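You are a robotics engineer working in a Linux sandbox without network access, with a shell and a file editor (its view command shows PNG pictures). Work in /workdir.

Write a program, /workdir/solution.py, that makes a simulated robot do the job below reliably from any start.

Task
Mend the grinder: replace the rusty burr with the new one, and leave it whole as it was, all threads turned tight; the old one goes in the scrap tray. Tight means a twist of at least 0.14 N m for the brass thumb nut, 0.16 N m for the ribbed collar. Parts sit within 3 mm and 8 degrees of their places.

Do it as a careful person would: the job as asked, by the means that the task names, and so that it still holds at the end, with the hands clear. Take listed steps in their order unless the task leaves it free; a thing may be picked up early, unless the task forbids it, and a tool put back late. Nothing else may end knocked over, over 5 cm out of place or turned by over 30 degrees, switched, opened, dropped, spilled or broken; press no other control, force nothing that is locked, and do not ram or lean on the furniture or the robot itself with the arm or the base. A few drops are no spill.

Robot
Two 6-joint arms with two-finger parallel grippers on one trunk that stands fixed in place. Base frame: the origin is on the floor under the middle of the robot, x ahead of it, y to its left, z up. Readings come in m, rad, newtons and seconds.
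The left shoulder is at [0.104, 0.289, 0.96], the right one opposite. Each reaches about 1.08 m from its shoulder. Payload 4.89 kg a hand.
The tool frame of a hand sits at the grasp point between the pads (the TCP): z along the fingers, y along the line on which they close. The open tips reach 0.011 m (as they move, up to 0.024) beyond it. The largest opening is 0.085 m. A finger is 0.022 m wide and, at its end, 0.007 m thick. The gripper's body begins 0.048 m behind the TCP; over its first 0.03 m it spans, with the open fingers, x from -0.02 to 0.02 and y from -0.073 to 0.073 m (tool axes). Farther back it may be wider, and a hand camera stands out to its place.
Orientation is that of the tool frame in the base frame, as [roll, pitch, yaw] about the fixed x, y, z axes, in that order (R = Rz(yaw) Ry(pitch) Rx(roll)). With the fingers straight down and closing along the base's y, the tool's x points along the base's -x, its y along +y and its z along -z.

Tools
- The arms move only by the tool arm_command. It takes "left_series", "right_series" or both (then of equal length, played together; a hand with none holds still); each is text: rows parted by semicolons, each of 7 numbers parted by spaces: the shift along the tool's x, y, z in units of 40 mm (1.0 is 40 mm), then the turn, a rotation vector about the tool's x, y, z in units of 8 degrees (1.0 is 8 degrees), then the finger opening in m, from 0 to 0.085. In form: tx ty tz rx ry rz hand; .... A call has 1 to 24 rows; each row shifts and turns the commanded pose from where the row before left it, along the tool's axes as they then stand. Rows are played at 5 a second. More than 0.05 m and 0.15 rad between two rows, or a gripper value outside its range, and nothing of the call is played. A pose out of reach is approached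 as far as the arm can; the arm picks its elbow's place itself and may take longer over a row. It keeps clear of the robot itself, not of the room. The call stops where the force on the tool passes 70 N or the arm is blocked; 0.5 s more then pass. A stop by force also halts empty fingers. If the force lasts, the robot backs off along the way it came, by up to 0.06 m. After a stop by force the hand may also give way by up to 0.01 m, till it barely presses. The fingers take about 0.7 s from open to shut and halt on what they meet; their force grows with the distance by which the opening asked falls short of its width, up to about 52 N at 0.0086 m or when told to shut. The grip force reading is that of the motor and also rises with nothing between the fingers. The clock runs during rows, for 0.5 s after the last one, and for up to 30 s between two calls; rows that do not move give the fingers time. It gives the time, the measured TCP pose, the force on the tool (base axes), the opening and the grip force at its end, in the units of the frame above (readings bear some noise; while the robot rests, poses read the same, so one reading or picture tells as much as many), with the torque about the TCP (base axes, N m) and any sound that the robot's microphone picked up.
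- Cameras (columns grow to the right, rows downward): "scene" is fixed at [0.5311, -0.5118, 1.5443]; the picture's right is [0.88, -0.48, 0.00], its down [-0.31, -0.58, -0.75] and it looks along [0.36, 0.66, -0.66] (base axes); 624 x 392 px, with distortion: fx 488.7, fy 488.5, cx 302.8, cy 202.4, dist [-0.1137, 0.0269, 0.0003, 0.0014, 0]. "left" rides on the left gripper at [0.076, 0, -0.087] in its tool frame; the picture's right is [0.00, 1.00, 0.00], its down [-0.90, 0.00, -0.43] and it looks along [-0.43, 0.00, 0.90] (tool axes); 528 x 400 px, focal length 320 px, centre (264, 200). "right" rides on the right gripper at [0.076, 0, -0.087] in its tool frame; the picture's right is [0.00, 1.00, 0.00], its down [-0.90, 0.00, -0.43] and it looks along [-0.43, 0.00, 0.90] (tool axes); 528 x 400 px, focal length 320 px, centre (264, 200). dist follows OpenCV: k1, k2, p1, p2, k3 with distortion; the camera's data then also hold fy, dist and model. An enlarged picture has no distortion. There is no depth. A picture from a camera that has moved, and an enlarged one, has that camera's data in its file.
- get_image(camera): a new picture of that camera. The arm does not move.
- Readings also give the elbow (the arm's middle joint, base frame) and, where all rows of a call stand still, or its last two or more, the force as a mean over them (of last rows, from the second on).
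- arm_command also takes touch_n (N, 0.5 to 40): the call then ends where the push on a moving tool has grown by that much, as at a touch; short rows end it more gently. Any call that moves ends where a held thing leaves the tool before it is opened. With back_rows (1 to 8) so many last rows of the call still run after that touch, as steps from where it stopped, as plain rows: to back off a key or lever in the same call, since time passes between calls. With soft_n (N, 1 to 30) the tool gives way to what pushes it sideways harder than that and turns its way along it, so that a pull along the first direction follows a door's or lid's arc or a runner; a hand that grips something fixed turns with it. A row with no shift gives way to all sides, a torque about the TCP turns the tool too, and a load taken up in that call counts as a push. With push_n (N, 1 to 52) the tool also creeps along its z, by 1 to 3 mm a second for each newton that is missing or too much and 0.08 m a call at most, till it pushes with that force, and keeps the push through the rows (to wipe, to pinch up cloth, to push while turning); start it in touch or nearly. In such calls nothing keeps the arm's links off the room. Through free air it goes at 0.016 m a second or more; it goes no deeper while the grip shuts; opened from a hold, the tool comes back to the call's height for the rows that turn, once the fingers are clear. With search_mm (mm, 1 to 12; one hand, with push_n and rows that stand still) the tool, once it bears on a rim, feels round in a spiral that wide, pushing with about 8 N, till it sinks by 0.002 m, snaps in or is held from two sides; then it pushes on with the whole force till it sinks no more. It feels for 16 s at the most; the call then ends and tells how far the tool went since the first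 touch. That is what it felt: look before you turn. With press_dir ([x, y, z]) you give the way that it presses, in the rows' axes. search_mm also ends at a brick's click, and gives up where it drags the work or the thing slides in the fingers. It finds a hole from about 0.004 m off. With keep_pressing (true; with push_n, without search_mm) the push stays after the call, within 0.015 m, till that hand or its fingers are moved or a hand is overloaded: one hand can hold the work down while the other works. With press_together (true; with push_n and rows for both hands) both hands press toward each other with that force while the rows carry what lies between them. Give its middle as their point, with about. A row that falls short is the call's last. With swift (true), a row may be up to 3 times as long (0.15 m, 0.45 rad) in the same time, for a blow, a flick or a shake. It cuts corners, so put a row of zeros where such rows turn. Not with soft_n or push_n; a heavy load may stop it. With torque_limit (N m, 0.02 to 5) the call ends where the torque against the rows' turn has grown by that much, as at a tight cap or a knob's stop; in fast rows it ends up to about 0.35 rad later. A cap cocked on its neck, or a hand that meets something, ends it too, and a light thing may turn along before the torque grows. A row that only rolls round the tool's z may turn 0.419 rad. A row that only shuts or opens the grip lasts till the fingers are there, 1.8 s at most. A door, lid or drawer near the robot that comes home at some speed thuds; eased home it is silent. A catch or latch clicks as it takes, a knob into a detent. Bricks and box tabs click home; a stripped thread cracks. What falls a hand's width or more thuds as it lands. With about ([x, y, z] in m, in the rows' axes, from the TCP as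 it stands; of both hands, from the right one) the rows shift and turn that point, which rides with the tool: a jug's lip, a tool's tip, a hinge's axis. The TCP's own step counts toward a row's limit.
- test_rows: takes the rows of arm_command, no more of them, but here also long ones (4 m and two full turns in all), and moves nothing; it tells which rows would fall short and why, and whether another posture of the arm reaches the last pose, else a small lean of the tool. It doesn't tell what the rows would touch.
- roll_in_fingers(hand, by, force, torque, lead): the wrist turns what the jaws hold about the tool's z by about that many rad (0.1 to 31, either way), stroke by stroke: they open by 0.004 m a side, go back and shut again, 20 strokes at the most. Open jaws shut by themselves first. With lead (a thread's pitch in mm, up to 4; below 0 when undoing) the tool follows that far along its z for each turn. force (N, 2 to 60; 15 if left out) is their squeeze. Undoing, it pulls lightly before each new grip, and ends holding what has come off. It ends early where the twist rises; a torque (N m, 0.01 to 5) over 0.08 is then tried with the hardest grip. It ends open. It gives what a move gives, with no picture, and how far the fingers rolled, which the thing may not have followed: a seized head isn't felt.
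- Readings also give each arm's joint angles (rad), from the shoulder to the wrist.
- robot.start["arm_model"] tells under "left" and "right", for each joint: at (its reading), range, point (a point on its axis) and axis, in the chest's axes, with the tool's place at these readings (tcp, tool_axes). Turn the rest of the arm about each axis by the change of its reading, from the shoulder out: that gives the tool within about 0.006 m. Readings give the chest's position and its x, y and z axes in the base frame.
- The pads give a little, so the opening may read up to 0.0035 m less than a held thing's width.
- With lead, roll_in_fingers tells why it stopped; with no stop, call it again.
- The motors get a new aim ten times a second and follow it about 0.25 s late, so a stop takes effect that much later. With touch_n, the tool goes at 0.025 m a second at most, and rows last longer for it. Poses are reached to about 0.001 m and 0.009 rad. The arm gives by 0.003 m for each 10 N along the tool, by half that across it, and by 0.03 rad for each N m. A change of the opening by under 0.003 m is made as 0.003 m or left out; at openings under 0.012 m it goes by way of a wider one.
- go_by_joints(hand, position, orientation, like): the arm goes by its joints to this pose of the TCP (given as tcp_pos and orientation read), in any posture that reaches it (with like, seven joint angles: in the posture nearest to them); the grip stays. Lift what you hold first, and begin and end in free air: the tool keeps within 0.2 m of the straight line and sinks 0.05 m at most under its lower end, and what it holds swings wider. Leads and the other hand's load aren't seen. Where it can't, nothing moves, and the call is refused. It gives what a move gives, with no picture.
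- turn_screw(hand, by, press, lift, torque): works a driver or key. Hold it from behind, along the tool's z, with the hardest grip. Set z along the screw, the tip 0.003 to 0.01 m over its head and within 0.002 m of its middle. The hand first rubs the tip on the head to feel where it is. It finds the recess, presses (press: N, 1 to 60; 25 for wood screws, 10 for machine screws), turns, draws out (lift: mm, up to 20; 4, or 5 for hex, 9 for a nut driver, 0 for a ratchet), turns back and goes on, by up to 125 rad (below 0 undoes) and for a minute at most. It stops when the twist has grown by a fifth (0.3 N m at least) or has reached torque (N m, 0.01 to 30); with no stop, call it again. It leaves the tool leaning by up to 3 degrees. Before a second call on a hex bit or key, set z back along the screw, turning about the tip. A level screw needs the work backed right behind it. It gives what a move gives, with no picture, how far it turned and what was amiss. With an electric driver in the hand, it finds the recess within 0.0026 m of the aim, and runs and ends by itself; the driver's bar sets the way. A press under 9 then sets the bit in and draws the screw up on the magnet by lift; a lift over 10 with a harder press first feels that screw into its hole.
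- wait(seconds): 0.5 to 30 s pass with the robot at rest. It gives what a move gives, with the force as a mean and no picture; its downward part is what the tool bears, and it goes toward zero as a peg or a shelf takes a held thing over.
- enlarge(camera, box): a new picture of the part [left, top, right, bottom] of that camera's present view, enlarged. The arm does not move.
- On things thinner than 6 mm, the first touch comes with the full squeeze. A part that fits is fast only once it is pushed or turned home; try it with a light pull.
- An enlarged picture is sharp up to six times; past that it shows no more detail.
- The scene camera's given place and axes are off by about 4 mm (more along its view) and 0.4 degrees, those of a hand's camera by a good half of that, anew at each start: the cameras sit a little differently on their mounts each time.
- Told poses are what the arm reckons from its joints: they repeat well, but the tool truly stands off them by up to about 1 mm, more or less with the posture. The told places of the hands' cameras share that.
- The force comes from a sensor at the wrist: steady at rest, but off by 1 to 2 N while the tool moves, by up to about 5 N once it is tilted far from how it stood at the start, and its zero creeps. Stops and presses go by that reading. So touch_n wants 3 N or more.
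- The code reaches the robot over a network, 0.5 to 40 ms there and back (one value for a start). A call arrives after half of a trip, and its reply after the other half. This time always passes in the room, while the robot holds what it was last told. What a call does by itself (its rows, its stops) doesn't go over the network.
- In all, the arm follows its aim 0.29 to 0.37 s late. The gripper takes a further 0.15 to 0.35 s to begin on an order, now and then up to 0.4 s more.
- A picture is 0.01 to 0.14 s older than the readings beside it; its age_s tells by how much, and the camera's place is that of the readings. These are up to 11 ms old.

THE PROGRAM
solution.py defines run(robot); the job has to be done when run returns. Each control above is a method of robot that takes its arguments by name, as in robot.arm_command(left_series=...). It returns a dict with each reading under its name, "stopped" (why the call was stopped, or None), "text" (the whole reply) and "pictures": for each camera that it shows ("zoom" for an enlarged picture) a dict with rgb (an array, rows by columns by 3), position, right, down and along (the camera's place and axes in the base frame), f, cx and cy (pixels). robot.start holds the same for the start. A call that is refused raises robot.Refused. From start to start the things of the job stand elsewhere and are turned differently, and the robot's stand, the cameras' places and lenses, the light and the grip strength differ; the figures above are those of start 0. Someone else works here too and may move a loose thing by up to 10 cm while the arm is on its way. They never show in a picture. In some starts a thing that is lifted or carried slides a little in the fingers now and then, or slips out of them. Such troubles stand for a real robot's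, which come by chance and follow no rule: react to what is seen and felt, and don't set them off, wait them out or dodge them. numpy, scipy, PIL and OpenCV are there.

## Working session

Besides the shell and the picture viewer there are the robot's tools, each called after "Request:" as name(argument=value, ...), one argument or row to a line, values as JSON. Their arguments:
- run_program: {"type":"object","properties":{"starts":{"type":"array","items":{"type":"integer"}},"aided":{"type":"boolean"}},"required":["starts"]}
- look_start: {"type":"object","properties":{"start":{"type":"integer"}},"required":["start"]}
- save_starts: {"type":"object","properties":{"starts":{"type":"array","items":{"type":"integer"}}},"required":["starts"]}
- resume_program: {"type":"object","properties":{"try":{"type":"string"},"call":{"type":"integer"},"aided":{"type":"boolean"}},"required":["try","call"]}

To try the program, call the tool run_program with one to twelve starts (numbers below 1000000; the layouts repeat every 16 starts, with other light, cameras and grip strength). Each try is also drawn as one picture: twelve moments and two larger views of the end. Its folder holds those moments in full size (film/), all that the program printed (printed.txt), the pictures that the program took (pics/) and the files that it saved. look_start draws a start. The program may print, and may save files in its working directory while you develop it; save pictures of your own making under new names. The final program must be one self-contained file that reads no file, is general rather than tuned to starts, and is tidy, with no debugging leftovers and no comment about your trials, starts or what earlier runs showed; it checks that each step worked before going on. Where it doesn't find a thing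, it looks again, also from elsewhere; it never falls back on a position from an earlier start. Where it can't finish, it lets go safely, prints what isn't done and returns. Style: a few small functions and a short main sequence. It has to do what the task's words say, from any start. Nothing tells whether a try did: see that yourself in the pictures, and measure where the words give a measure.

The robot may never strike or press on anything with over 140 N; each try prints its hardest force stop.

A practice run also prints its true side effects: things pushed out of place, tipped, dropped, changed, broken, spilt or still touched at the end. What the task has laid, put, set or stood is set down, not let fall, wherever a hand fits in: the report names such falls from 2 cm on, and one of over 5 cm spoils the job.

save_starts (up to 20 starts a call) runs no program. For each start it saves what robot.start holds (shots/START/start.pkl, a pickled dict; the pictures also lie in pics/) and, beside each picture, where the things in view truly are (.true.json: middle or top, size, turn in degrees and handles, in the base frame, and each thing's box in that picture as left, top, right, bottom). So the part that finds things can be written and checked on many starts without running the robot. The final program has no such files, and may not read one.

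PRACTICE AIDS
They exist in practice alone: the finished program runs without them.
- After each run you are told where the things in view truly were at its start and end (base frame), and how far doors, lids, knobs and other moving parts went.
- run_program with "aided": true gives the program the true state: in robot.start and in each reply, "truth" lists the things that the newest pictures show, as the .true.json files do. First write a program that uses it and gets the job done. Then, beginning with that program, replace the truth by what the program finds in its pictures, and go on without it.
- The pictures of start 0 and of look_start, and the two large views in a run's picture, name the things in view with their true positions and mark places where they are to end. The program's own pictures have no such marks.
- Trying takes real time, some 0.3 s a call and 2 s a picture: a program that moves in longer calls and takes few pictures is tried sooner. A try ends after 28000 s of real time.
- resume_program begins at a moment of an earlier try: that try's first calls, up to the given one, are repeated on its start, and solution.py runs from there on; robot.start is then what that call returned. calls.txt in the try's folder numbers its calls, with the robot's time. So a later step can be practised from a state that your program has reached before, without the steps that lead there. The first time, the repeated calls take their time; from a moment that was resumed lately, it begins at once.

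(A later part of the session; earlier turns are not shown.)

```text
Stopped: a pose is out of reach. Not done: take off the collar, take off the ring burr, take off the thumb nut, scrap the rusty burr, fit the new burr, fit the thumb nut, fit the ring burr, fit the collar, fit the hopper, fit the lid
[94 217s]   REACH , approached as far as the arm can: row 1 (row 1: joint 6 at its end (1 is at the shoulder); short by 0.023 m and 0.14 rad)
right joints allow a turn 
The hand is not drawn back: a pose is out of reach
[94 217s] end; cpu 6

start 19: the program ran to its end; ended at 748 s after 332 calls; force stops 0; side effects: none; picture: runs/019_start19/film.png
truly, at the start (base frame, m): coffee grinder middle [0.646, 0.035, 0.808], turned -115.0 degrees; new burr middle [0.785, 0.119, 0.755], turned 25.0 degrees; bean hopper middle [0.651, 0.033, 0.899], turned -115.0 degrees; hopper lid middle [0.651, 0.033, 0.941], turned -115.0 degrees; ribbed collar middle [0.651, 0.033, 0.857], turned -115.0 degrees; scrap top [0.79, -0.15, 0.744], turned -90.0 degrees; yellow carton middle [0.615, -0.295, 0.749], turned -86.0 degrees
truly, at the end (base frame, m): coffee grinder middle [0.646, 0.035, 0.808], turned -115.0 degrees; new burr middle [0.651, 0.032, 0.85], turned 64.0 degrees; ring burr middle [0.86, -0.027, 0.752], turned -115.0 degrees; bean hopper middle [0.601, 0.183, 0.775], turned -116.0 degrees; hopper lid middle [0.63, -0.118, 0.754], turned -115.0 degrees; brass thumb nut middle [0.69, -0.188, 0.747], turned 48.0 degrees; ribbed collar middle [0.76, 0.193, 0.758], turned -115.0 degrees; rusty burr middle [0.786, -0.149, 0.759], turned 90.0 degrees; scrap top [0.79, -0.15, 0.744], turned -90.0 degrees
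truly, parts that move: spares box lid flap turns from 90 (shut) to 0 (open) degrees: 0 at the start, 0 to 0 on the way, 0 at the end; spares box left lid wing turns from 90 (shut) to 0 (open) degrees: 0 at the start, 0 to 0 on the way, 0 at the end; spares box lid turns from 90 (shut) to 0 (open) degrees: 0 at the start, 0 to 0 on the way, 0 at the end; spares box right lid wing turns from 90 (shut) to 0 (open) degrees: 0 at the start, 0 to 0 on the way, 0 at the end
 0.1  -0.32 -0.12] err [-1.41  0.21  0.05] yaw -115.7 true 64.0 tilt 0 SEATED G -115.8
[265 650s]   hold thumb nut in tool [ 0.06 -0.05 11.1 ] changed [0. 0. 0.] turn 0.0 share 0.56 op 0.0209 ff 44.6
[267 652s]   lower gap -4.5 F [2.1, 1.4, 1.4] False
there is nothing under the thumb nut
[267 652s] RECOVER holding thumb nut [0.6495, 0.0324, 0.8919] ff 44.5
[274 665s]   hold thumb nut in tool [ 0.06 -0.05 11.1 ] changed [0. 0. 0.] turn 0.0 share 0.60 op 0.0209 ff 44.5
[276 668s]   lower gap -0.3 F [0.3, -0.6, 1.3] True
[280 672s] located thumb nut [ 689.16 -188.08  753.83] sl 0.3 share 0.77 vs expected [-0.4  -0.35  0.13] err [-0.84  0.92 -0.17] yaw -115.0 true 43.0 tilt 180  G -115.8
[283 677s]   took thumb nut tilt 0 op 0.0209 ff 45.1
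[286 682s] located new burr [649.52  32.47 864.95] sl 0.2 share 0.92 vs expected [-0.07  0.26 -0.1 ] err [-1.48  0.47 -0.05] yaw -115.7 true 64.0 tilt 0 SEATED G -115.8
[289 684s]   hold thumb nut in tool [ 0.03  0.09 11.27] changed [0. 0. 0.] turn 0.0 share 0.58 op 0.0209 ff 44.9
[291 687s]   lower gap -5.0 F [0.5, -0.3, 0.4] False
there is nothing under the thumb nut
[291 687s] RECOVER holding thumb nut [0.6502, 0.0323, 0.8915] ff 44.5
[298 700s]   hold thumb nut in tool [ 0.03  0.09 11.27] changed [0. 0. 0.] turn 0.0 share 0.59 op 0.0209 ff 44.9
[300 703s]   lower gap -0.1 F [0.8, -0.7, 1.7] True
[304 706s] located thumb nut [ 688.78 -187.68  753.83] sl 0.2 share 0.77 vs expected [-0.44 -0.29 -0.09]   G -115.6
[307 712s]   took thumb nut tilt 0 op 0.0209 ff 44.9
[310 716s] located new burr [649.5   32.38 865.44] sl 0.4 share 0.94 vs expected [-0.03 -0.08  0.48] err [-1.5   0.38  0.44] yaw -115.8 true 64.0 tilt 0 SEATED G -115.6
[313 719s]   hold thumb nut in tool [ 0.25 -0.03 11.57] changed [0. 0. 0.] turn 0.0 share 0.56 op 0.0209 ff 45.0
[315 722s]   lower gap 3.5 F [1.0, 0.0, -0.6] True
[317 724s]   lower gap -4.4 F [0.3, -0.2, 0.6] False
there is nothing under the thumb nut
[317 724s] RECOVER holding thumb nut [0.6503, 0.0321, 0.8924] ff 44.3
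[324 737s]   hold thumb nut in tool [ 0.25 -0.03 11.57] changed [0. 0. 0.] turn 0.0 share 0.56 op 0.0203 ff 44.8
[326 740s]   lower gap -1.0 F [0.6, 0.4, 1.1] True
[330 743s] located thumb nut [ 689.   -187.75  753.61] sl 0.2 share 0.77 vs expected [-0.72  0.2   0.57] err [-1.    0.25 -0.39] yaw -115.1 true 48.0 tilt 180  G -115.6
Stopped: giving up on the thumb nut. Not done: fit the thumb nut, fit the ring burr, fit the collar, fit the hopper, fit the lid
[332 748s] end; cpu 18

start 21: the program ran to its end; ended at 921 s after 273 calls; force stops 0; side effects: none; picture: runs/019_start21/film.png
truly, at the start (base frame, m): coffee grinder middle [0.813, 0.127, 0.808], turned -120.0 degrees; new burr middle [0.894, -0.015, 0.755], turned 9.0 degrees; bean hopper middle [0.817, 0.124, 0.899], turned -120.0 degrees; hopper lid middle [0.817, 0.124, 0.941], turned -120.0 degrees; ribbed collar middle [0.817, 0.124, 0.857], turned -120.0 degrees; scrap top [0.808, -0.121, 0.744], turned 104.0 degrees; yellow carton middle [0.715, -0.245, 0.749], turned -86.0 degrees
truly, at the end (base frame, m): coffee grinder middle [0.813, 0.127, 0.808], turned -120.0 degrees; new burr middle [0.817, 0.124, 0.85], turned -30.0 degrees; ring burr middle [0.817, 0.123, 0.847], turned -121.0 degrees; bean hopper middle [0.817, 0.124, 0.899], turned -120.0 degrees; hopper lid middle [0.817, 0.124, 0.941], turned -151.0 degrees; brass thumb nut middle [0.817, 0.124, 0.872], turned -163.0 degrees; ribbed collar middle [0.817, 0.124, 0.858], turned -118.0 degrees; rusty burr middle [0.808, -0.119, 0.759], turned -120.0 degrees; scrap top [0.808, -0.121, 0.744], turned 104.0 degrees
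truly, parts that move: spares box lid flap turns from 90 (shut) to 0 (open) degrees: 0 at the start, 0 to 0 on the way, 0 at the end; spares box left lid wing turns from 90 (shut) to 0 (open) degrees: 0 at the start, 0 to 0 on the way, 0 at the end; spares box lid turns from 90 (shut) to 0 (open) degrees: 0 at the start, 0 to 0 on the way, 0 at the end; spares box right lid wing turns from 90 (shut) to 0 (open) degrees: 0 at the start, 0 to 0 on the way, 0 at the end
15 746s] located collar [ 697.24 -115.2   778.16] sl 0.1 share 0.79 vs expected [ 0.36 -0.03 -0.38] err [0.24 0.8  1.16] yaw -119.9 true -120.0 tilt 0  G -120.6
[218 752s]   took collar tilt 0 op 0.0559 ff 37.0
[221 757s] located ring burr [817.13 123.9  859.92] sl 0.1 share 0.80 vs expected [ 0.15  0.31 -0.43] err [ 0.13 -0.1  -0.08] yaw -120.8 true -121.0 tilt 0 SEATED G -120.6
[224 760s]   hold collar in tool [-0.44 -0.31 -4.76] changed [-0.23  0.31  0.9 ] turn 0.1 share 0.82 op 0.0559 ff 37.0
[226 764s]   lower gap -1.4 F [-1.0, -0.5, 0.8] True
[227 832s]   roll 31 rolled 17.977 z 0.8737 F [-0.5, -0.7, -0.6] 
[228 855s]   roll 31 rolled 0.506 z 0.8738 F [-0.3, -0.6, -0.4] the twist at the wrist rose to the torque asked for
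[232 862s]   bears True [-0.03, -0.04, 0.27, 0.26] z 0.8738
[236 867s] located collar [816.78 124.19 877.22] sl 0.1 share 0.80 vs expected [-0.35  0.29 -0.06] err [-0.22  0.19  1.22] yaw -120.6 true -118.0 tilt 0 SEATED G -120.6
[236 867s] ===== mount hopper
[239 872s] located hopper [707.38 203.52 811.27] sl 0.3 share 1.00 vs expected [ 0.14 -0.05  0.08] err [-0.62  0.52  1.27] yaw -120.6 true -121.0 tilt 0  G -120.6
[242 878s]   took hopper tilt 0 op 0.0043 ff 33.6
[245 882s] located collar [817.1  124.14 877.11] sl 0.1 share 0.76 vs expected [ 0.32 -0.05 -0.12] err [0.1  0.14 1.11] yaw -120.6 true -118.0 tilt 0 SEATED G -120.6
[248 885s]   hold hopper in tool [  0.19 -39.61  -1.29] changed [-0.35  0.03  0.9 ] turn 0.1 share 0.64 op 0.0043 ff 33.2
[250 889s]   lower gap -0.7 F [-0.4, -0.7, -0.3] True
[254 893s] located hopper [817.11 123.87 934.99] sl 0.1 share 1.00 vs expected [ 0.08 -0.64  0.54] err [ 0.11 -0.13  0.99] yaw -120.9 true -120.0 tilt 0 SEATED G -120.6
[254 893s] ===== mount lid
[257 897s] located lid [717.33   3.96 749.03] sl 0.6 share 0.97 vs expected [ 0.06 -0.1  -0.12] err [  0.33  -0.04 -18.97] yaw -90.0 true -120.0 tilt 0  G -120.6
[260 902s]   took lid tilt 0 op 0.0228 ff 37.1
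[263 907s] located hopper [817.25 123.9  934.89] sl 0.2 share 0.76 vs expected [ 0.14  0.03 -0.1 ] err [ 0.25 -0.1   0.89] yaw -120.9 true -120.0 tilt 0 SEATED G -120.6
[266 910s]   hold lid in tool [ 0.57 -0.11 26.37] changed [0. 0. 0.] turn 0.0 share 0.78 op 0.0228 ff 36.1
[268 914s]   lower gap 0.4 F [-0.8, -0.6, -0.2] True
[272 918s] located lid [817.08 123.59 935.93] sl 0.9 share 1.00 vs expected [-0.17  0.15 -0.31] err [  0.08  -0.41 -19.07] yaw -120.3 true -151.0 tilt 0 SEATED G -120.6
The grinder is mended.
[273 921s] end; cpu 17

start 22: the program ran to its end; ended at 874 s after 426 calls; force stops 0; side effects: none; picture: runs/019_start22/film.png
truly, at the start (base frame, m): coffee grinder middle [0.725, 0.241, 0.808], turned -137.0 degrees; new burr middle [0.581, 0.048, 0.755], turned 144.0 degrees; bean hopper middle [0.728, 0.238, 0.899], turned -137.0 degrees; hopper lid middle [0.728, 0.238, 0.941], turned -137.0 degrees; ribbed collar middle [0.728, 0.238, 0.857], turned -137.0 degrees; scrap top [0.79, 0.0, 0.744], turned -90.0 degrees; yellow carton middle [0.615, -0.145, 0.749], turned -86.0 degrees; green tape roll middle [0.697, -0.145, 0.749], turned -90.0 degrees
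truly, at the end (base frame, m): coffee grinder middle [0.725, 0.241, 0.808], turned -137.0 degrees; new burr middle [0.728, 0.238, 0.85], turned 133.0 degrees; ring burr middle [0.897, 0.348, 0.752], turned -137.0 degrees; bean hopper middle [0.619, 0.328, 0.775], turned -138.0 degrees; hopper lid middle [0.608, 0.138, 0.754], turned -137.0 degrees; brass thumb nut middle [0.568, 0.229, 0.747], turned 104.0 degrees; ribbed collar middle [0.677, 0.048, 0.758], turned -137.0 degrees; rusty burr middle [0.789, 0.001, 0.759], turned -134.0 degrees; scrap top [0.79, 0.0, 0.744], turned -90.0 degrees
truly, parts that move: spares box lid flap turns from 90 (shut) to 0 (open) degrees: 0 at the start, 0 to 0 on the way, 0 at the end; spares box left lid wing turns from 90 (shut) to 0 (open) degrees: 0 at the start, 0 to 0 on the way, 0 at the end; spares box lid turns from 90 (shut) to 0 (open) degrees: 0 at the start, 0 to 0 on the way, 0 at the end; spares box right lid wing turns from 90 (shut) to 0 (open) degrees: 0 at the start, 0 to 0 on the way, 0 at the end
-0.14  0.07 -0.12] err [-0.95  0.45  0.47] yaw -136.6 true 133.0 tilt 0 SEATED G -136.8
[361 780s]   hold thumb nut in tool [ 0.14 -0.3  11.96] changed [0. 0. 0.] turn 0.0 share 0.58 op 0.0204 ff 49.9
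[363 783s]   lower gap -5.4 F [-0.4, 0.2, -0.2] False
there is nothing under the thumb nut
[363 783s] RECOVER holding thumb nut [0.7271, 0.2385, 0.8925] ff 49.9
[370 795s]   hold thumb nut in tool [ 0.14 -0.3  11.96] changed [0. 0. 0.] turn 0.0 share 0.59 op 0.0204 ff 50.1
[372 798s]   lower gap 0.1 F [-0.4, -0.1, 1.2] True
[376 802s] located thumb nut [567.11 229.16 754.05] sl 0.2 share 0.76 vs expected [ 0.09  0.42 -0.1 ] err [-0.89  1.16  0.05] yaw -136.5 true 104.0 tilt 180  G -137.2
[379 808s]   took thumb nut tilt 0 op 0.0204 ff 49.6
[382 812s] located new burr [726.95 237.91 865.84] sl 0.1 share 0.90 vs expected [-0.1  -0.54  0.38] err [-1.05 -0.09  0.84] yaw -136.7 true 133.0 tilt 0 SEATED G -137.2
[385 815s]   hold thumb nut in tool [ 0.38  0.03 11.05] changed [0. 0. 0.] turn 0.0 share 0.63 op 0.0204 ff 49.9
[387 818s]   lower gap -6.3 F [-0.4, 0.2, 0.0] False
there is nothing under the thumb nut
[387 818s] RECOVER holding thumb nut [0.7278, 0.2374, 0.8907] ff 49.9
[394 830s]   hold thumb nut in tool [ 0.38  0.03 11.05] changed [0. 0. 0.] turn 0.0 share 0.59 op 0.0204 ff 50.2
[396 833s]   lower gap 0.1 F [-0.3, 0.0, 1.4] True
[400 836s] located thumb nut [567.06 227.48 754.43] sl 0.3 share 0.76 vs expected [0.23 0.1  0.28] err [-0.94  0.48  0.43] yaw -136.6 true 104.0 tilt 180  G -137.2
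[403 842s]   took thumb nut tilt 0 op 0.0204 ff 49.7
[406 846s] located new burr [727.14 238.09 865.66] sl 0.1 share 0.89 vs expected [ 0.19  0.18 -0.19] err [-0.86  0.09  0.66] yaw -136.8 true 133.0 tilt 0 SEATED G -137.2
[409 849s]   hold thumb nut in tool [ 0.35 -0.48 11.58] changed [0. 0. 0.] turn 0.0 share 0.57 op 0.0204 ff 49.6
[411 852s]   lower gap -5.7 F [-0.4, -0.2, -0.4] False
there is nothing under the thumb nut
[411 852s] RECOVER holding thumb nut [0.7281, 0.2386, 0.8918] ff 49.7
[418 864s]   hold thumb nut in tool [ 0.35 -0.48 11.58] changed [0. 0. 0.] turn 0.0 share 0.53 op 0.0204 ff 50.3
[420 867s]   lower gap 0.7 F [-0.3, -0.3, 0.9] True
[424 871s] located thumb nut [567.92 229.24 754.2 ] sl 0.3 share 0.76 vs expected [ 0.31  0.64 -0.53] err [-0.08  0.24  0.2 ] yaw -136.4 true 104.0 tilt 180  G -137.2
Stopped: giving up on the thumb nut. Not done: fit the thumb nut, fit the ring burr, fit the collar, fit the hopper, fit the lid
[426 874s] end; cpu 19

start 23: the program ran to its end; ended at 932 s after 273 calls; force stops 0; side effects: none; picture: runs/019_start23/film.png
truly, at the start (base frame, m): coffee grinder middle [0.823, 0.256, 0.808], turned -112.0 degrees; new burr middle [0.63, -0.073, 0.755], turned 139.0 degrees; bean hopper middle [0.828, 0.254, 0.899], turned -112.0 degrees; hopper lid middle [0.828, 0.254, 0.941], turned -112.0 degrees; ribbed collar middle [0.828, 0.254, 0.857], turned -112.0 degrees; scrap top [0.722, -0.004, 0.744], turned -92.0 degrees
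truly, at the end (base frame, m): coffee grinder middle [0.824, 0.256, 0.808], turned -112.0 degrees; new burr middle [0.828, 0.254, 0.85], turned 157.0 degrees; ring burr middle [0.829, 0.254, 0.847], turned -113.0 degrees; bean hopper middle [0.828, 0.254, 0.899], turned -112.0 degrees; hopper lid middle [0.828, 0.255, 0.941], turned -135.0 degrees; brass thumb nut middle [0.828, 0.254, 0.872], turned -130.0 degrees; ribbed collar middle [0.828, 0.254, 0.857], turned 118.0 degrees; rusty burr middle [0.72, -0.005, 0.759], turned -137.0 degrees; scrap top [0.722, -0.004, 0.744], turned -92.0 degrees
truly, parts that move: spares box lid flap turns from 90 (shut) to 0 (open) degrees: 0 at the start, 0 to 0 on the way, 0 at the end; spares box left lid wing turns from 90 (shut) to 0 (open) degrees: 0 at the start, 0 to 0 on the way, 0 at the end; spares box lid turns from 90 (shut) to 0 (open) degrees: 0 at the start, 0 to 0 on the way, 0 at the end; spares box right lid wing turns from 90 (shut) to 0 (open) degrees: 0 at the start, 0 to 0 on the way, 0 at the end; spares box left back ear turns from 90 (shut) to 0 (open) degrees: 0 at the start, 0 to 0 on the way, 0 at the end
50s] ===== mount collar
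[214 753s] located collar [826.98  92.85 778.29] sl 0.2 share 0.78 vs expected [ 0.06 -0.23 -0.04] err [-0.02 -0.15  1.29] yaw -112.8 true -112.0 tilt 0  G -112.8
[217 759s]   took collar tilt 0 op 0.056 ff 36.3
[220 763s] located ring burr [828.3  253.97 860.37] sl 0.6 share 0.81 vs expected [ 0.03 -0.45 -0.2 ] err [ 0.3  -0.03  0.37] yaw -113.0 true -113.0 tilt 0 SEATED G -112.8
[223 766s]   hold collar in tool [-0.21 -0.38 -5.19] changed [0. 0. 0.] turn 0.0 share 0.78 op 0.056 ff 36.3
[225 770s]   lower gap -0.7 F [-2.2, -1.0, -3.3] True
[226 840s]   roll 31 rolled 17.977 z 0.8793 F [0.1, 1.1, 0.0] 
[227 868s]   roll 31 rolled 2.234 z 0.8793 F [0.5, 0.9, 0.5] the twist at the wrist rose to the torque asked for
[232 878s]   bears True [0.01, 0.02, 0.02, 0.31, 0.31] z 0.8794
[236 881s] located collar [827.82 253.63 877.29] sl 0.1 share 0.77 vs expected [-0.49 -0.33 -0.24] err [-0.18 -0.37  1.29] yaw -112.8 true 118.0 tilt 0 SEATED G -112.8
[236 881s] ===== mount hopper
[239 884s] located hopper [688.56 174.18 811.52] sl 0.1 share 1.00 vs expected [-0.15  0.12  0.34] err [-0.44  0.18  1.52] yaw -113.1 true -112.0 tilt 0  G -112.8
[242 890s]   took hopper tilt 0 op 0.0044 ff 33.8
[245 894s] located collar [827.95 254.08 877.35] sl 0.2 share 0.77 vs expected [0.13 0.45 0.06] err [-0.05  0.08  1.35] yaw -112.8 true 118.0 tilt 0 SEATED G -112.8
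[248 897s]   hold hopper in tool [ -0.41 -40.08  -1.47] changed [0.22 0.22 1.48] turn 0.3 share 0.65 op 0.0044 ff 33.2
[250 902s]   lower gap -1.1 F [0.1, 1.4, 0.7] True
[254 905s] located hopper [827.6  254.19 935.19] sl 0.2 share 0.99 vs expected [-0.83 -0.13  1.05] err [-0.4   0.19  1.19] yaw -112.8 true -112.0 tilt 0 SEATED G -112.8
[254 905s] ===== mount lid
[257 908s] located lid [698.44 303.68 749.06] sl 1.0 share 0.99 vs expected [-0.04  0.2  -0.18] err [  0.44  -0.32 -18.94] yaw -90.0 true -112.0 tilt 0  G -112.8
[260 914s]   took lid tilt 0 op 0.0224 ff 37.0
[263 918s] located hopper [827.83 254.36 935.18] sl 0.1 share 0.76 vs expected [ 0.24  0.17 -0.02] err [-0.17  0.36  1.18] yaw -112.8 true -112.0 tilt 0 SEATED G -112.8
[266 922s]   hold lid in tool [ 0.51 -0.31 26.34] changed [0. 0. 0.] turn 0.0 share 0.72 op 0.0224 ff 37.1
[268 925s]   lower gap 0.1 F [0.1, 0.6, 1.0] True
[272 929s] located lid [828.25 254.77 936.02] sl 1.0 share 0.99 vs expected [0.03 0.06 0.07] err [  0.25  -0.23 -18.98] yaw -112.9 true -135.0 tilt 0 SEATED G -112.8
The grinder is mended.
[273 932s] end; cpu 17

start 24: the program ran to its end; ended at 958 s after 304 calls; force stops 0; side effects: none; picture: runs/019_start24/film.png
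truly, at the start (base frame, m): coffee grinder middle [0.909, 0.181, 0.808], turned -139.0 degrees; new burr middle [0.765, 0.08, 0.755], turned 9.0 degrees; bean hopper middle [0.912, 0.177, 0.899], turned -139.0 degrees; hopper lid middle [0.912, 0.177, 0.941], turned -139.0 degrees; ribbed collar middle [0.912, 0.177, 0.857], turned -139.0 degrees; scrap top [0.864, -0.084, 0.744], turned -152.0 degrees; yellow carton middle [0.715, -0.245, 0.749], turned -86.0 degrees; green tape roll middle [0.797, -0.245, 0.749], turned -90.0 degrees; orange carton middle [0.875, -0.245, 0.749], turned -96.0 degrees; spares box lid flap middle [0.83, -0.365, 0.741], turned to 0.0 degrees (shut 90.0, open 0.0)
truly, at the end (base frame, m): coffee grinder middle [0.909, 0.181, 0.808], turned -139.0 degrees; ring burr middle [0.913, 0.178, 0.847], turned -139.0 degrees; bean hopper middle [0.912, 0.178, 0.899], turned -141.0 degrees; hopper lid middle [0.912, 0.179, 0.941], turned 172.0 degrees; brass thumb nut middle [0.912, 0.177, 0.872], turned -163.0 degrees; ribbed collar middle [0.912, 0.177, 0.857], turned 78.0 degrees; rusty burr middle [0.861, -0.081, 0.759], turned -151.0 degrees; scrap top [0.864, -0.084, 0.744], turned -152.0 degrees
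truly, parts that move: spares box lid flap turns from 90 (shut) to 0 (open) degrees: 0 at the start, 0 to 0 on the way, 0 at the end; spares box lid turns from 90 (shut) to 0 (open) degrees: 0 at the start, 0 to 0 on the way, 0 at the end; spares box right lid wing turns from 90 (shut) to 0 (open) degrees: 0 at the start, 0 to 0 on the way, 0 at the end
 -139.2
[241 781s]   hold collar in tool [-0.73 -0.33 -3.83] changed [0. 0. 0.] turn 0.0 share 0.85 op 0.0559 ff 46.6
[243 785s]   lower gap -0.7 F [-0.7, -1.0, -5.1] True
[244 853s]   roll 31 rolled 18.151 z 0.8815 F [-0.7, 0.5, -0.7] 
[245 879s]   roll 31 rolled 2.251 z 0.8812 F [-0.9, 0.1, -0.3] the twist at the wrist rose to the torque asked for
[250 889s]   bears True [0.01, 0.02, 0.01, 0.31, 0.8] z 0.8813
[254 892s] located collar [911.77 177.88 877.37] sl 0.3 share 0.80 vs expected [-0.14  0.27  0.23] err [-0.23  0.88  1.37] yaw -139.2 true 78.0 tilt 0 SEATED G -139.2
[254 892s] ===== mount hopper
[257 896s]     no hopper [740.83 -13.25 811.37] share 0.53
[259 898s]     no hopper [740.83 -13.25 811.37] share 0.50
[262 901s]     searching hopper ([0.69, -0.012, 0.775], [0.74, 0.81], 'tilt', 0, 'yaw', -141.0)
[263 901s]     sighted hopper [689.35 -10.24 812.11] share 0.89
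[264 901s]     no hopper [730.97 169.88 810.  ] share 0.49
[268 905s] located hopper [689.79 -11.99 811.13] sl 0.3 share 1.00 vs expected [-51.04   1.26  -0.24] err [-0.21  0.01  1.13] yaw -139.5 true -141.0 tilt 0  G -139.2
[271 911s]   took hopper tilt 0 op 0.0041 ff 42.8
[274 916s] located collar [911.87 177.88 877.53] sl 0.3 share 0.81 vs expected [0.1  0.   0.16] err [-0.13  0.88  1.53] yaw -139.2 true 78.0 tilt 0 SEATED G -139.2
[277 918s]   hold hopper in tool [ -0.4  -40.68  -0.97] changed [0.05 0.13 3.98] turn 0.5 share 0.61 op 0.0041 ff 43.2
[279 922s]   lower gap 9.9 F [-0.3, 0.3, 0.0] True
[281 925s]   lower gap -1.7 F [-0.3, -0.2, 0.1] True
[285 929s] located hopper [911.32 178.14 935.36] sl 0.3 share 0.98 vs expected [-1.3   1.03  2.03] err [-0.68  0.14  1.36] yaw -138.9 true -141.0 tilt 0 SEATED G -139.2
[285 929s] ===== mount lid
[288 933s] located lid [763.23 176.37 749.04] sl 0.6 share 0.99 vs expected [ 0.48  0.37 -0.36] err [  0.23   0.37 -18.96] yaw -90.0 true -139.0 tilt 0  G -139.2
[291 938s]   took lid tilt 5 op 0.0228 ff 46.9
[294 943s] located hopper [911.51 177.96 935.42] sl 0.1 share 0.89 vs expected [ 0.19 -0.18  0.06] err [-0.49 -0.04  1.42] yaw -138.9 true -141.0 tilt 0 SEATED G -139.2
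[297 946s]   hold lid in tool [-1.94 -1.66 27.42] changed [0. 0. 0.] turn 0.0 share 0.51 op 0.0228 ff 46.4
[299 950s]   lower gap 0.7 F [-1.2, -0.1, -0.3] True
[303 955s] located lid [912.13 179.01 935.93] sl 0.9 share 1.00 vs expected [ 1.21  1.39 -0.5 ] err [  0.13   0.01 -19.07] yaw -139.2 true 172.0 tilt 0 SEATED G -139.2
The grinder is mended.
[304 958s] end; cpu 20

start 25: the program ran to its end; ended at 276 s after 132 calls; force stops 0; side effects: none; picture: runs/019_start25/film.png
truly, at the start (base frame, m): coffee grinder middle [0.845, 0.178, 0.808], turned -63.0 degrees; new burr middle [0.821, -0.022, 0.755], turned -157.0 degrees; bean hopper middle [0.85, 0.18, 0.899], turned -63.0 degrees; hopper lid middle [0.85, 0.18, 0.941], turned -63.0 degrees; ribbed collar middle [0.85, 0.18, 0.857], turned -63.0 degrees; scrap top [0.969, -0.035, 0.744], turned 28.0 degrees
truly, at the end (base frame, m): coffee grinder middle [0.845, 0.178, 0.808], turned -63.0 degrees; new burr middle [0.821, -0.022, 0.755], turned -157.0 degrees; ring burr middle [0.771, 0.022, 0.752], turned -63.0 degrees; bean hopper middle [0.8, 0.291, 0.775], turned -63.0 degrees; hopper lid middle [0.8, -0.109, 0.754], turned -63.0 degrees; brass thumb nut middle [0.85, 0.18, 0.872], turned -63.0 degrees; ribbed collar middle [0.87, 0.02, 0.758], turned -63.0 degrees; rusty burr middle [0.85, 0.18, 0.85], turned -63.0 degrees; scrap top [0.969, -0.035, 0.744], turned 28.0 degrees
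truly, parts that move: spares box lid flap turns from 90 (shut) to 0 (open) degrees: 0 at the start, 0 to 0 on the way, 0 at the end; spares box left lid wing turns from 90 (shut) to 0 (open) degrees: 0 at the start, 0 to 0 on the way, 0 at the end; spares box lid turns from 90 (shut) to 0 (open) degrees: 0 at the start, 0 to 0 on the way, 0 at the end; spares box right lid wing turns from 90 (shut) to 0 (open) degrees: 0 at the start, 0 to 0 on the way, 0 at the end; spares box left back ear turns from 90 (shut) to 0 (open) degrees: 0 at the start, 0 to 0 on the way, 0 at the end
0.73 vs expected [ 0.14 -0.2   0.62] err [0.09 0.44 0.62] yaw -63.0 true -63.0 tilt 0 SEATED G -63.6
[91 232s]   took ring burr tilt 0 op 0.0408 ff 47.1
[96 238s]   hold ring burr in tool [ 0.08 -1.14 12.19] changed [ 0.91  0.39 -0.8 ] turn 0.9 share 0.38 op 0.0408 ff 47.4
[98 242s]   lower gap 1.8 F [-0.3, 0.6, 2.1] True
[102 245s] located ring burr [771.48  21.67 765.48] sl 0.0 share 0.91 vs expected [ 0.99  0.34 -1.32] err [ 0.48 -0.33  0.48] yaw -62.8 true -63.0 tilt 0  G -63.6
[102 245s] ===== put_aside thumb nut
[107 252s] located thumb nut [850.43 180.54 879.43] sl 0.3 share 0.96 vs expected [0.34 0.11 0.43] err [0.43 0.54 0.43] yaw -63.6 true -63.0 tilt 0 SEATED G -63.4
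there is no room for the thumb nut
[107 252s] RECOVER holding None [0.8628, 0.1774, 0.9754] ff 0.0
[111 256s] located thumb nut [850.2  180.58 879.57] sl 0.3 share 0.96 vs expected [-0.23  0.04  0.14] err [0.2  0.58 0.57] yaw -63.6 true -63.0 tilt 0 SEATED G -63.4
there is no room for the thumb nut
[111 256s] RECOVER holding None [0.8629, 0.1772, 0.9763] ff 0.0
[115 259s] located thumb nut [849.75 180.56 879.73] sl 0.3 share 0.93 vs expected [-0.45 -0.03  0.16] err [-0.25  0.56  0.73] yaw -63.6 true -63.0 tilt 0 SEATED G -63.4
there is no room for the thumb nut
[115 259s] RECOVER holding None [0.8625, 0.1772, 0.976] ff 0.1
[119 263s] located thumb nut [849.94 180.71 879.5 ] sl 0.3 share 0.94 vs expected [ 0.19  0.16 -0.23] err [-0.06  0.71  0.5 ] yaw -63.6 true -63.0 tilt 0 SEATED G -63.4
there is no room for the thumb nut
[119 263s] RECOVER holding None [0.8625, 0.1772, 0.976] ff 0.1
[123 266s] located thumb nut [850.14 180.53 879.48] sl 0.2 share 0.94 vs expected [ 0.2  -0.18 -0.02] err [0.14 0.53 0.48] yaw -63.6 true -63.0 tilt 0 SEATED G -63.4
there is no room for the thumb nut
[123 266s] RECOVER holding None [0.8623, 0.1771, 0.9754] ff 0.1
[127 269s] located thumb nut [850.06 180.75 879.38] sl 0.2 share 0.94 vs expected [-0.07  0.21 -0.1 ] err [0.06 0.75 0.38] yaw -63.6 true -63.0 tilt 0 SEATED G -63.4
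there is no room for the thumb nut
[127 269s] RECOVER holding None [0.8626, 0.1773, 0.9757] ff 0.1
[131 273s] located thumb nut [849.91 180.57 879.62] sl 0.2 share 0.94 vs expected [-0.16 -0.18  0.24] err [-0.09  0.57  0.62] yaw -63.6 true -63.0 tilt 0 SEATED G -63.4
Stopped: giving up on the thumb nut. Not done: take off the thumb nut, scrap the rusty burr, fit the new burr, fit the thumb nut, fit the ring burr, fit the collar, fit the hopper, fit the lid
[132 276s] end; cpu 11

start 26: the program ran to its end; ended at 935 s after 274 calls; force stops 0; side effects: none; picture: runs/019_start26/film.png
truly, at the start (base frame, m): coffee grinder middle [0.707, 0.072, 0.808], turned -38.0 degrees; new burr middle [0.887, -0.046, 0.755], turned -64.0 degrees; bean hopper middle [0.71, 0.076, 0.899], turned -38.0 degrees; hopper lid middle [0.71, 0.076, 0.941], turned -38.0 degrees; ribbed collar middle [0.71, 0.076, 0.857], turned -38.0 degrees; scrap top [0.84, -0.15, 0.744], turned -90.0 degrees
truly, at the end (base frame, m): coffee grinder middle [0.707, 0.072, 0.808], turned -38.0 degrees; new burr middle [0.709, 0.076, 0.85], turned -38.0 degrees; ring burr middle [0.71, 0.076, 0.847], turned -38.0 degrees; bean hopper middle [0.709, 0.076, 0.899], turned -37.0 degrees; hopper lid middle [0.709, 0.075, 0.941], turned 14.0 degrees; brass thumb nut middle [0.71, 0.076, 0.872], turned -57.0 degrees; ribbed collar middle [0.71, 0.076, 0.858], turned -37.0 degrees; rusty burr middle [0.84, -0.15, 0.759], turned -43.0 degrees; scrap top [0.84, -0.15, 0.744], turned -90.0 degrees
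truly, parts that move: spares box lid flap turns from 90 (shut) to 0 (open) degrees: 0 at the start, 0 to 0 on the way, 0 at the end; spares box left lid wing turns from 90 (shut) to 0 (open) degrees: 0 at the start, 0 to 0 on the way, 0 at the end; spares box lid turns from 90 (shut) to 0 (open) degrees: 0 at the start, 0 to 0 on the way, 0 at the end; spares box right lid wing turns from 90 (shut) to 0 (open) degrees: 0 at the start, 0 to 0 on the way, 0 at the end
0
[213 753s] ===== mount collar
[216 757s] located collar [ 730.57 -182.68  778.51] sl 0.2 share 0.75 vs expected [-0.21  0.23 -0.05] err [-0.43  0.32  1.51] yaw -37.3 true -38.0 tilt 0  G -38.0
[219 763s]   took collar tilt 0 op 0.056 ff 46.6
[222 768s] located ring burr [709.98  76.58 860.11] sl 0.3 share 0.73 vs expected [-0.31  0.06  0.02] err [-0.02  0.58  0.11] yaw -38.7 true -38.0 tilt 0 SEATED G -38.0
[225 771s]   hold collar in tool [ 0.21  0.23 -3.41] changed [-0.21 -0.28  1.11] turn 0.1 share 0.86 op 0.056 ff 46.4
[227 775s]   lower gap -1.4 F [-0.6, 1.0, 1.2] True
[228 844s]   roll 31 rolled 17.977 z 0.8757 F [-0.8, 0.0, 0.3] 
[229 869s]   roll 31 rolled 0.663 z 0.8757 F [-0.1, 0.6, 0.5] the twist at the wrist rose to the torque asked for
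[233 876s]   bears True [0.03, 0.02, 0.33, 0.32] z 0.8758
[237 881s] located collar [709.83  76.42 877.3 ] sl 0.2 share 0.93 vs expected [-0.15 -0.16 -0.01] err [-0.17  0.42  1.3 ] yaw -38.0 true -37.0 tilt 0 SEATED G -38.0
[237 881s] ===== mount hopper
[240 884s] located hopper [650.67 186.32 811.26] sl 0.2 share 0.99 vs expected [ 0.24 -0.08  0.06] err [-0.33  0.32  1.26] yaw -37.2 true -38.0 tilt 0  G -38.0
[243 889s]   took hopper tilt 0 op 0.0043 ff 43.3
[246 893s] located collar [709.9   76.26 877.53] sl 0.2 share 0.82 vs expected [ 0.07 -0.16  0.22] err [-0.1   0.26  1.53] yaw -38.0 true -37.0 tilt 0 SEATED G -38.0
[249 896s]   hold hopper in tool [  0.21 -39.49  -1.32] changed [-0.73 -0.13  1.04] turn 0.1 share 0.75 op 0.0043 ff 43.0
[251 900s]   lower gap -0.7 F [0.2, 0.9, 1.9] True
[255 904s] located hopper [709.23  75.74 934.97] sl 0.3 share 1.00 vs expected [ 0.06 -0.16  0.83] err [ 0.23 -0.26  0.97] yaw -37.9 true -37.0 tilt 0 SEATED G -38.0
[255 904s] ===== mount lid
[258 908s] located lid [660.91 -93.56 748.85] sl 0.7 share 0.98 vs expected [-0.11  0.13 -0.08] err [  0.91   0.44 -19.15] yaw -90.0 true -38.0 tilt 0  G -38.0
[261 914s]   took lid tilt 0 op 0.0229 ff 46.8
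[264 918s] located hopper [709.05  75.75 934.69] sl 0.5 share 0.82 vs expected [-0.17  0.   -0.28] err [ 0.05 -0.25  0.69] yaw -37.9 true -37.0 tilt 0 SEATED G -38.0
[267 923s]   hold lid in tool [-0.32  0.66 27.84] changed [0. 0. 0.] turn 0.0 share 0.78 op 0.0229 ff 46.6
[269 926s]   lower gap -0.4 F [-0.6, 0.2, 1.1] True
[273 932s] located lid [709.35  75.01 935.79] sl 1.1 share 0.99 vs expected [ 0.64 -0.6   0.24] err [  0.35   0.01 -19.21] yaw -38.0 true 14.0 tilt 0 SEATED G -38.0
The grinder is mended.
[274 935s] end; cpu 16

start 27: the program ran to its end; ended at 806 s after 606 calls; force stops 0; side effects: none; picture: runs/019_start27/film.png
truly, at the start (base frame, m): coffee grinder middle [0.754, 0.138, 0.808], turned -70.0 degrees; new burr middle [0.702, 0.014, 0.755], turned 65.0 degrees; bean hopper middle [0.759, 0.139, 0.899], turned -70.0 degrees; hopper lid middle [0.759, 0.139, 0.941], turned -70.0 degrees; ribbed collar middle [0.759, 0.139, 0.857], turned -70.0 degrees; scrap top [0.79, -0.05, 0.744], turned -90.0 degrees; yellow carton middle [0.615, -0.195, 0.749], turned -86.0 degrees; green tape roll middle [0.697, -0.195, 0.749], turned -90.0 degrees
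truly, at the end (base frame, m): coffee grinder middle [0.754, 0.138, 0.808], turned -70.0 degrees; new burr middle [0.759, 0.139, 0.85], turned 110.0 degrees; ring burr middle [0.627, -0.021, 0.752], turned -71.0 degrees; bean hopper middle [0.759, 0.279, 0.775], turned -72.0 degrees; hopper lid middle [0.639, 0.231, 0.754], turned -70.0 degrees; brass thumb nut middle [0.7, 0.163, 0.846], turned 93.0 degrees; ribbed collar middle [0.599, 0.069, 0.758], turned -70.0 degrees; rusty burr middle [0.789, -0.05, 0.759], turned -90.0 degrees; scrap top [0.79, -0.05, 0.744], turned -90.0 degrees
truly, parts that move: spares box lid flap turns from 90 (shut) to 0 (open) degrees: 0 at the start, 0 to 0 on the way, 0 at the end; spares box lid turns from 90 (shut) to 0 (open) degrees: 0 at the start, 0 to 0 on the way, 0 at the end; spares box left lid wing turns from 90 (shut) to 0 (open) degrees: 0 at the start, 0 to 0 on the way, 0 at the end; spares box right lid wing turns from 90 (shut) to 0 (open) degrees: 0 at the start, 0 to 0 on the way, 0 at the end
42
[298 649s]     searching thumb nut ([0.7, 0.163, 0.846], [0.833, 0.858], 'tilt', 90, 'yaw', 93.0)
[309 653s]     no thumb nut [760.13 139.29 852.  ] share 0.42
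the thumb nut is nowhere to be seen
[341 667s] RECOVER holding None [0.6181, 0.3546, 1.1271] ff 0.1
[345 672s]     no thumb nut [758.53 140.09 880.27] share 0.42
[347 674s]     no thumb nut [758.53 140.09 880.27] share 0.39
[349 677s]     searching thumb nut ([0.7, 0.163, 0.846], [0.833, 0.858], 'tilt', 90, 'yaw', 93.0)
[356 679s]     no thumb nut [699.33 134.49 880.27] share 0.41
[357 679s]     no thumb nut [676.93 156.89 880.27] share 0.52
[362 680s]     no thumb nut [684.13 159.29 852.  ] share 0.46
[364 683s]     searching thumb nut ([0.7, 0.163, 0.846], [0.833, 0.858], 'tilt', 90, 'yaw', 93.0)
[370 685s]     no thumb nut [756.93 139.29 880.27] share 0.43
[375 687s]     no thumb nut [758.53 139.29 852.  ] share 0.42
the thumb nut is nowhere to be seen
[407 701s] RECOVER holding None [0.6176, 0.3547, 1.1267] ff 0.0
[411 706s]     no thumb nut [758.53 140.09 880.27] share 0.37
[413 708s]     no thumb nut [758.53 140.09 880.27] share 0.41
[415 711s]     searching thumb nut ([0.7, 0.163, 0.846], [0.833, 0.858], 'tilt', 90, 'yaw', 93.0)
[423 713s]     no thumb nut [676.93 156.89 880.27] share 0.42
[430 718s]     searching thumb nut ([0.7, 0.163, 0.846], [0.833, 0.858], 'tilt', 90, 'yaw', 93.0)
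the thumb nut is nowhere to be seen
[473 736s] RECOVER holding None [0.6175, 0.3541, 1.1274] ff 0.0
[477 740s]     no thumb nut [758.53 140.09 880.27] share 0.42
[479 742s]     no thumb nut [758.53 140.09 880.27] share 0.41
[481 745s]     searching thumb nut ([0.7, 0.163, 0.846], [0.833, 0.858], 'tilt', 90, 'yaw', 93.0)
[496 752s]     searching thumb nut ([0.7, 0.163, 0.846], [0.833, 0.858], 'tilt', 90, 'yaw', 93.0)
the thumb nut is nowhere to be seen
[539 769s] RECOVER holding None [0.6171, 0.3537, 1.1276] ff 0.0
[543 774s]     no thumb nut [758.53 140.09 880.27] share 0.36
[545 776s]     no thumb nut [758.53 140.09 880.27] share 0.39
[547 779s]     searching thumb nut ([0.7, 0.163, 0.846], [0.833, 0.858], 'tilt', 90, 'yaw', 93.0)
[555 781s]     no thumb nut [699.33 135.29 880.27] share 0.42
[560 782s]     no thumb nut [688.93 162.49 852.  ] share 0.43
[562 786s]     searching thumb nut ([0.7, 0.163, 0.846], [0.833, 0.858], 'tilt', 90, 'yaw', 93.0)
Stopped: the thumb nut is nowhere to be seen. Not done: fit the thumb nut, fit the ring burr, fit the collar, fit the hopper, fit the lid
[606 806s] end; cpu 48

start 30: the program ran to its end; ended at 972 s after 292 calls; force stops 0; side effects: none; picture: runs/019_start30/film.png
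truly, at the start (base frame, m): coffee grinder middle [0.891, 0.253, 0.808], turned -34.0 degrees; new burr middle [0.769, 0.205, 0.755], turned -162.0 degrees; bean hopper middle [0.893, 0.257, 0.899], turned -34.0 degrees; hopper lid middle [0.893, 0.257, 0.941], turned -34.0 degrees; ribbed collar middle [0.893, 0.257, 0.857], turned -34.0 degrees; scrap top [0.89, 0.0, 0.744], turned -90.0 degrees
truly, at the end (base frame, m): coffee grinder middle [0.891, 0.253, 0.808], turned -33.0 degrees; new burr middle [0.893, 0.258, 0.85], turned 146.0 degrees; ring burr middle [0.895, 0.258, 0.847], turned -34.0 degrees; bean hopper middle [0.893, 0.258, 0.899], turned -34.0 degrees; hopper lid middle [0.892, 0.258, 0.941], turned 23.0 degrees; brass thumb nut middle [0.894, 0.258, 0.872], turned -59.0 degrees; ribbed collar middle [0.894, 0.258, 0.857], turned -165.0 degrees; rusty burr middle [0.887, -0.001, 0.759], turned -45.0 degrees; scrap top [0.89, 0.0, 0.744], turned -90.0 degrees
truly, parts that move: spares box lid flap turns from 90 (shut) to 0 (open) degrees: 0 at the start, 0 to 0 on the way, 0 at the end; spares box right lid wing turns from 90 (shut) to 0 (open) degrees: 0 at the start, 0 to 0 on the way, 0 at the end; spares box lid turns from 90 (shut) to 0 (open) degrees: 0 at the start, 0 to 0 on the way, 0 at the end
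 located ring burr [894.26 257.62 860.66] sl 0.2 share 0.79 vs expected [ 0.05 -0.15 -0.09] err [ 0.26 -0.38  0.66] yaw -34.5 true -34.0 tilt 0 SEATED G -33.8
[233 792s]   hold collar in tool [-0.98  0.7  -3.39] changed [-0.09 -0.63  0.89] turn 0.0 share 0.63 op 0.0581 ff 36.9
[235 796s]   lower gap -0.5 F [-3.5, 0.3, -1.8] True
[236 866s]   roll 31 rolled 17.977 z 0.8806 F [0.5, 1.2, -0.4] 
[237 893s]   roll 31 rolled 2.217 z 0.8805 F [0.9, 0.6, 0.4] the twist at the wrist rose to the torque asked for
[241 900s]   bears True [0.01, 0.0, 0.3, 0.75] z 0.8806
[245 905s] located collar [893.14 257.28 877.47] sl 0.2 share 0.78 vs expected [-1.12 -0.34  0.11] err [-0.86 -0.72  1.47] yaw -33.8 true -165.0 tilt 0 SEATED G -33.8
[245 905s] ===== mount hopper
[248 908s] located hopper [782.88 107.23 811.39] sl 0.2 share 1.00 vs expected [-0.    0.24 -0.03] err [-0.12  0.23  1.39] yaw -33.8 true -35.0 tilt 0  G -33.8
[251 915s]   took hopper tilt 0 op 0.004 ff 33.0
[254 919s] located collar [892.89 257.2  877.7 ] sl 0.1 share 0.78 vs expected [-0.25 -0.08  0.22] err [-1.11 -0.8   1.7 ] yaw -33.8 true -165.0 tilt 0 SEATED G -33.8
[257 922s]   hold hopper in tool [  0.37 -40.74  -1.55] changed [-1.35  0.07  1.86] turn 0.7 share 0.62 op 0.004 ff 33.2
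[259 926s]   lower gap 8.5 F [1.2, -0.4, 0.2] True
[261 929s]   lower gap 9.8 F [-0.3, -0.1, 0.2] True
[263 931s]   lower gap 8.4 F [1.0, 1.2, 0.7] True
[265 933s]   lower gap 9.9 F [-0.7, 1.3, 1.2] True
[267 936s]   lower gap 10.0 F [0.8, 0.6, 0.9] True
[269 938s]   lower gap -1.8 F [0.9, -0.1, 0.8] True
[273 942s] located hopper [892.52 257.71 935.56] sl 0.2 share 0.99 vs expected [-1.06  0.95  2.03] err [-0.48 -0.29  1.56] yaw -33.8 true -34.0 tilt 0 SEATED G -33.8
[273 942s] ===== mount lid
[276 946s] located lid [783.4  327.55 749.54] sl 0.6 share 1.00 vs expected [ 0.03 -0.07  0.17] err [  0.4   -0.45 -18.46] yaw -90.0 true -34.0 tilt 0  G -33.8
[279 952s]   took lid tilt 0 op 0.0229 ff 36.9
[282 957s] located hopper [892.6  257.76 935.33] sl 0.1 share 0.82 vs expected [ 0.08  0.05 -0.23] err [-0.4  -0.24  1.33] yaw -33.8 true -34.0 tilt 0 SEATED G -33.8
[285 961s]   hold lid in tool [-0.25  0.07 26.76] changed [0. 0. 0.] turn 0.0 share 0.81 op 0.0229 ff 36.4
[287 964s]   lower gap 0.3 F [-0.6, 0.2, 1.7] True
[291 969s] located lid [892.44 257.55 935.98] sl 1.0 share 0.99 vs expected [-0.1  -0.21 -0.47] err [  0.44  -0.45 -19.02] yaw -33.6 true 23.0 tilt 0 SEATED G -33.8
The grinder is mended.
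[292 972s] end; cpu 17
```

```bash
cd /workdir; for d in runs/019_*; do echo "== $d"; grep -v "^\[" $d/printed.txt | sort | uniq -c | cut -c1-100; grep -n "SOUND\|STOP" $d/printed.txt | head -5| cut -c1-170; done; for s in 19 22 27; do echo; grep -B6 -A7 -m1 "slipped" runs/019_start$s/printed.txt | cut -c1-190; done
```

```text
== runs/019_start16
      1 The grinder is mended.
      1 the ring burr does not go in
== runs/019_start17
      1 The grinder is mended.
== runs/019_start18
      1 Stopped: a pose is out of reach. Not done: take off the collar, take off the ring burr, take
      1 The hand is not drawn back: a pose is out of reach
      7 a pose is out of reach
      2 right joints allow a turn
      7 right joints allow a turn 
30:[76 202s]   SOUND ['heard: thud']
== runs/019_start19
      1 Stopped: giving up on the thumb nut. Not done: fit the thumb nut, fit the ring burr, fit the
      1 the thumb nut slipped out of the fingers
      5 there is nothing under the thumb nut
57:[178 548s]   STOP stopped in row 6 (left hand): the held thing left the tool; the commanded pose is now the measured one
== runs/019_start21
      1 The grinder is mended.
== runs/019_start22
      1 Stopped: giving up on the thumb nut. Not done: fit the thumb nut, fit the ring burr, fit the
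      1 the new burr does not go in
      5 there is nothing under the thumb nut
== runs/019_start23
      1 The grinder is mended.
== runs/019_start24
      1 The grinder is mended.
      3 the fingers met something on their way to the collar
== runs/019_start25
      1 Stopped: giving up on the thumb nut. Not done: take off the thumb nut, scrap the rusty burr,
      6 there is no room for the thumb nut
== runs/019_start26
      1 The grinder is mended.
== runs/019_start27
      1 Stopped: the thumb nut is nowhere to be seen. Not done: fit the thumb nut, fit the ring burr
      5 the thumb nut is nowhere to be seen
== runs/019_start30
      1 The grinder is mended.

[167 534s]   lower gap -0.1 F [0.5, 0.2, 1.2] True
[171 538s] located new burr [649.66  32.55 865.31] sl 0.4 share 0.93 vs expected [-0.68 -0.09  0.76] err [-1.34  0.55  0.31] yaw -115.5 true 64.0 tilt 0 SEATED G -115.6
[171 538s] ===== mount thumb nut
[174 541s] located thumb nut [870.22 102.98 753.53] sl 0.5 share 0.98 vs expected [-0.13  0.1  -0.04] err [-0.78 -0.02 -0.47] yaw -115.2 true -102.0 tilt 0  G -115.6
[177 546s]   took thumb nut tilt 0 op 0.0209 ff 44.6
[178 548s]   STOP stopped in row 6 (left hand): the held thing left the tool; the commanded pose is now the measured one
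the thumb nut slipped out of the fingers
[178 548s] RECOVER holding None [0.8693, 0.103, 0.9264] ff 36.5
[182 552s]     no thumb nut [870.22 102.98 753.53] share 0.01
[184 553s]     no thumb nut [870.22 102.98 753.53] share 0.04
[187 558s]     searching thumb nut None
[202 564s]     searching thumb nut ([0.84, 0.055, 0.747], [0.74, 0.754], 'tilt', 180, 'yaw', 41.0)
[203 564s]     sighted thumb nut [836.85  53.34 754.2 ] share 0.73
[208 569s] located thumb nut [838.4   54.88 753.38] sl 0.4 share 0.74 vs expected [-31.82 -48.1   -0.14] err [-1.6  -0.12 -0.62] yaw -115.2 true 41.0 tilt 180  G -115.6
```

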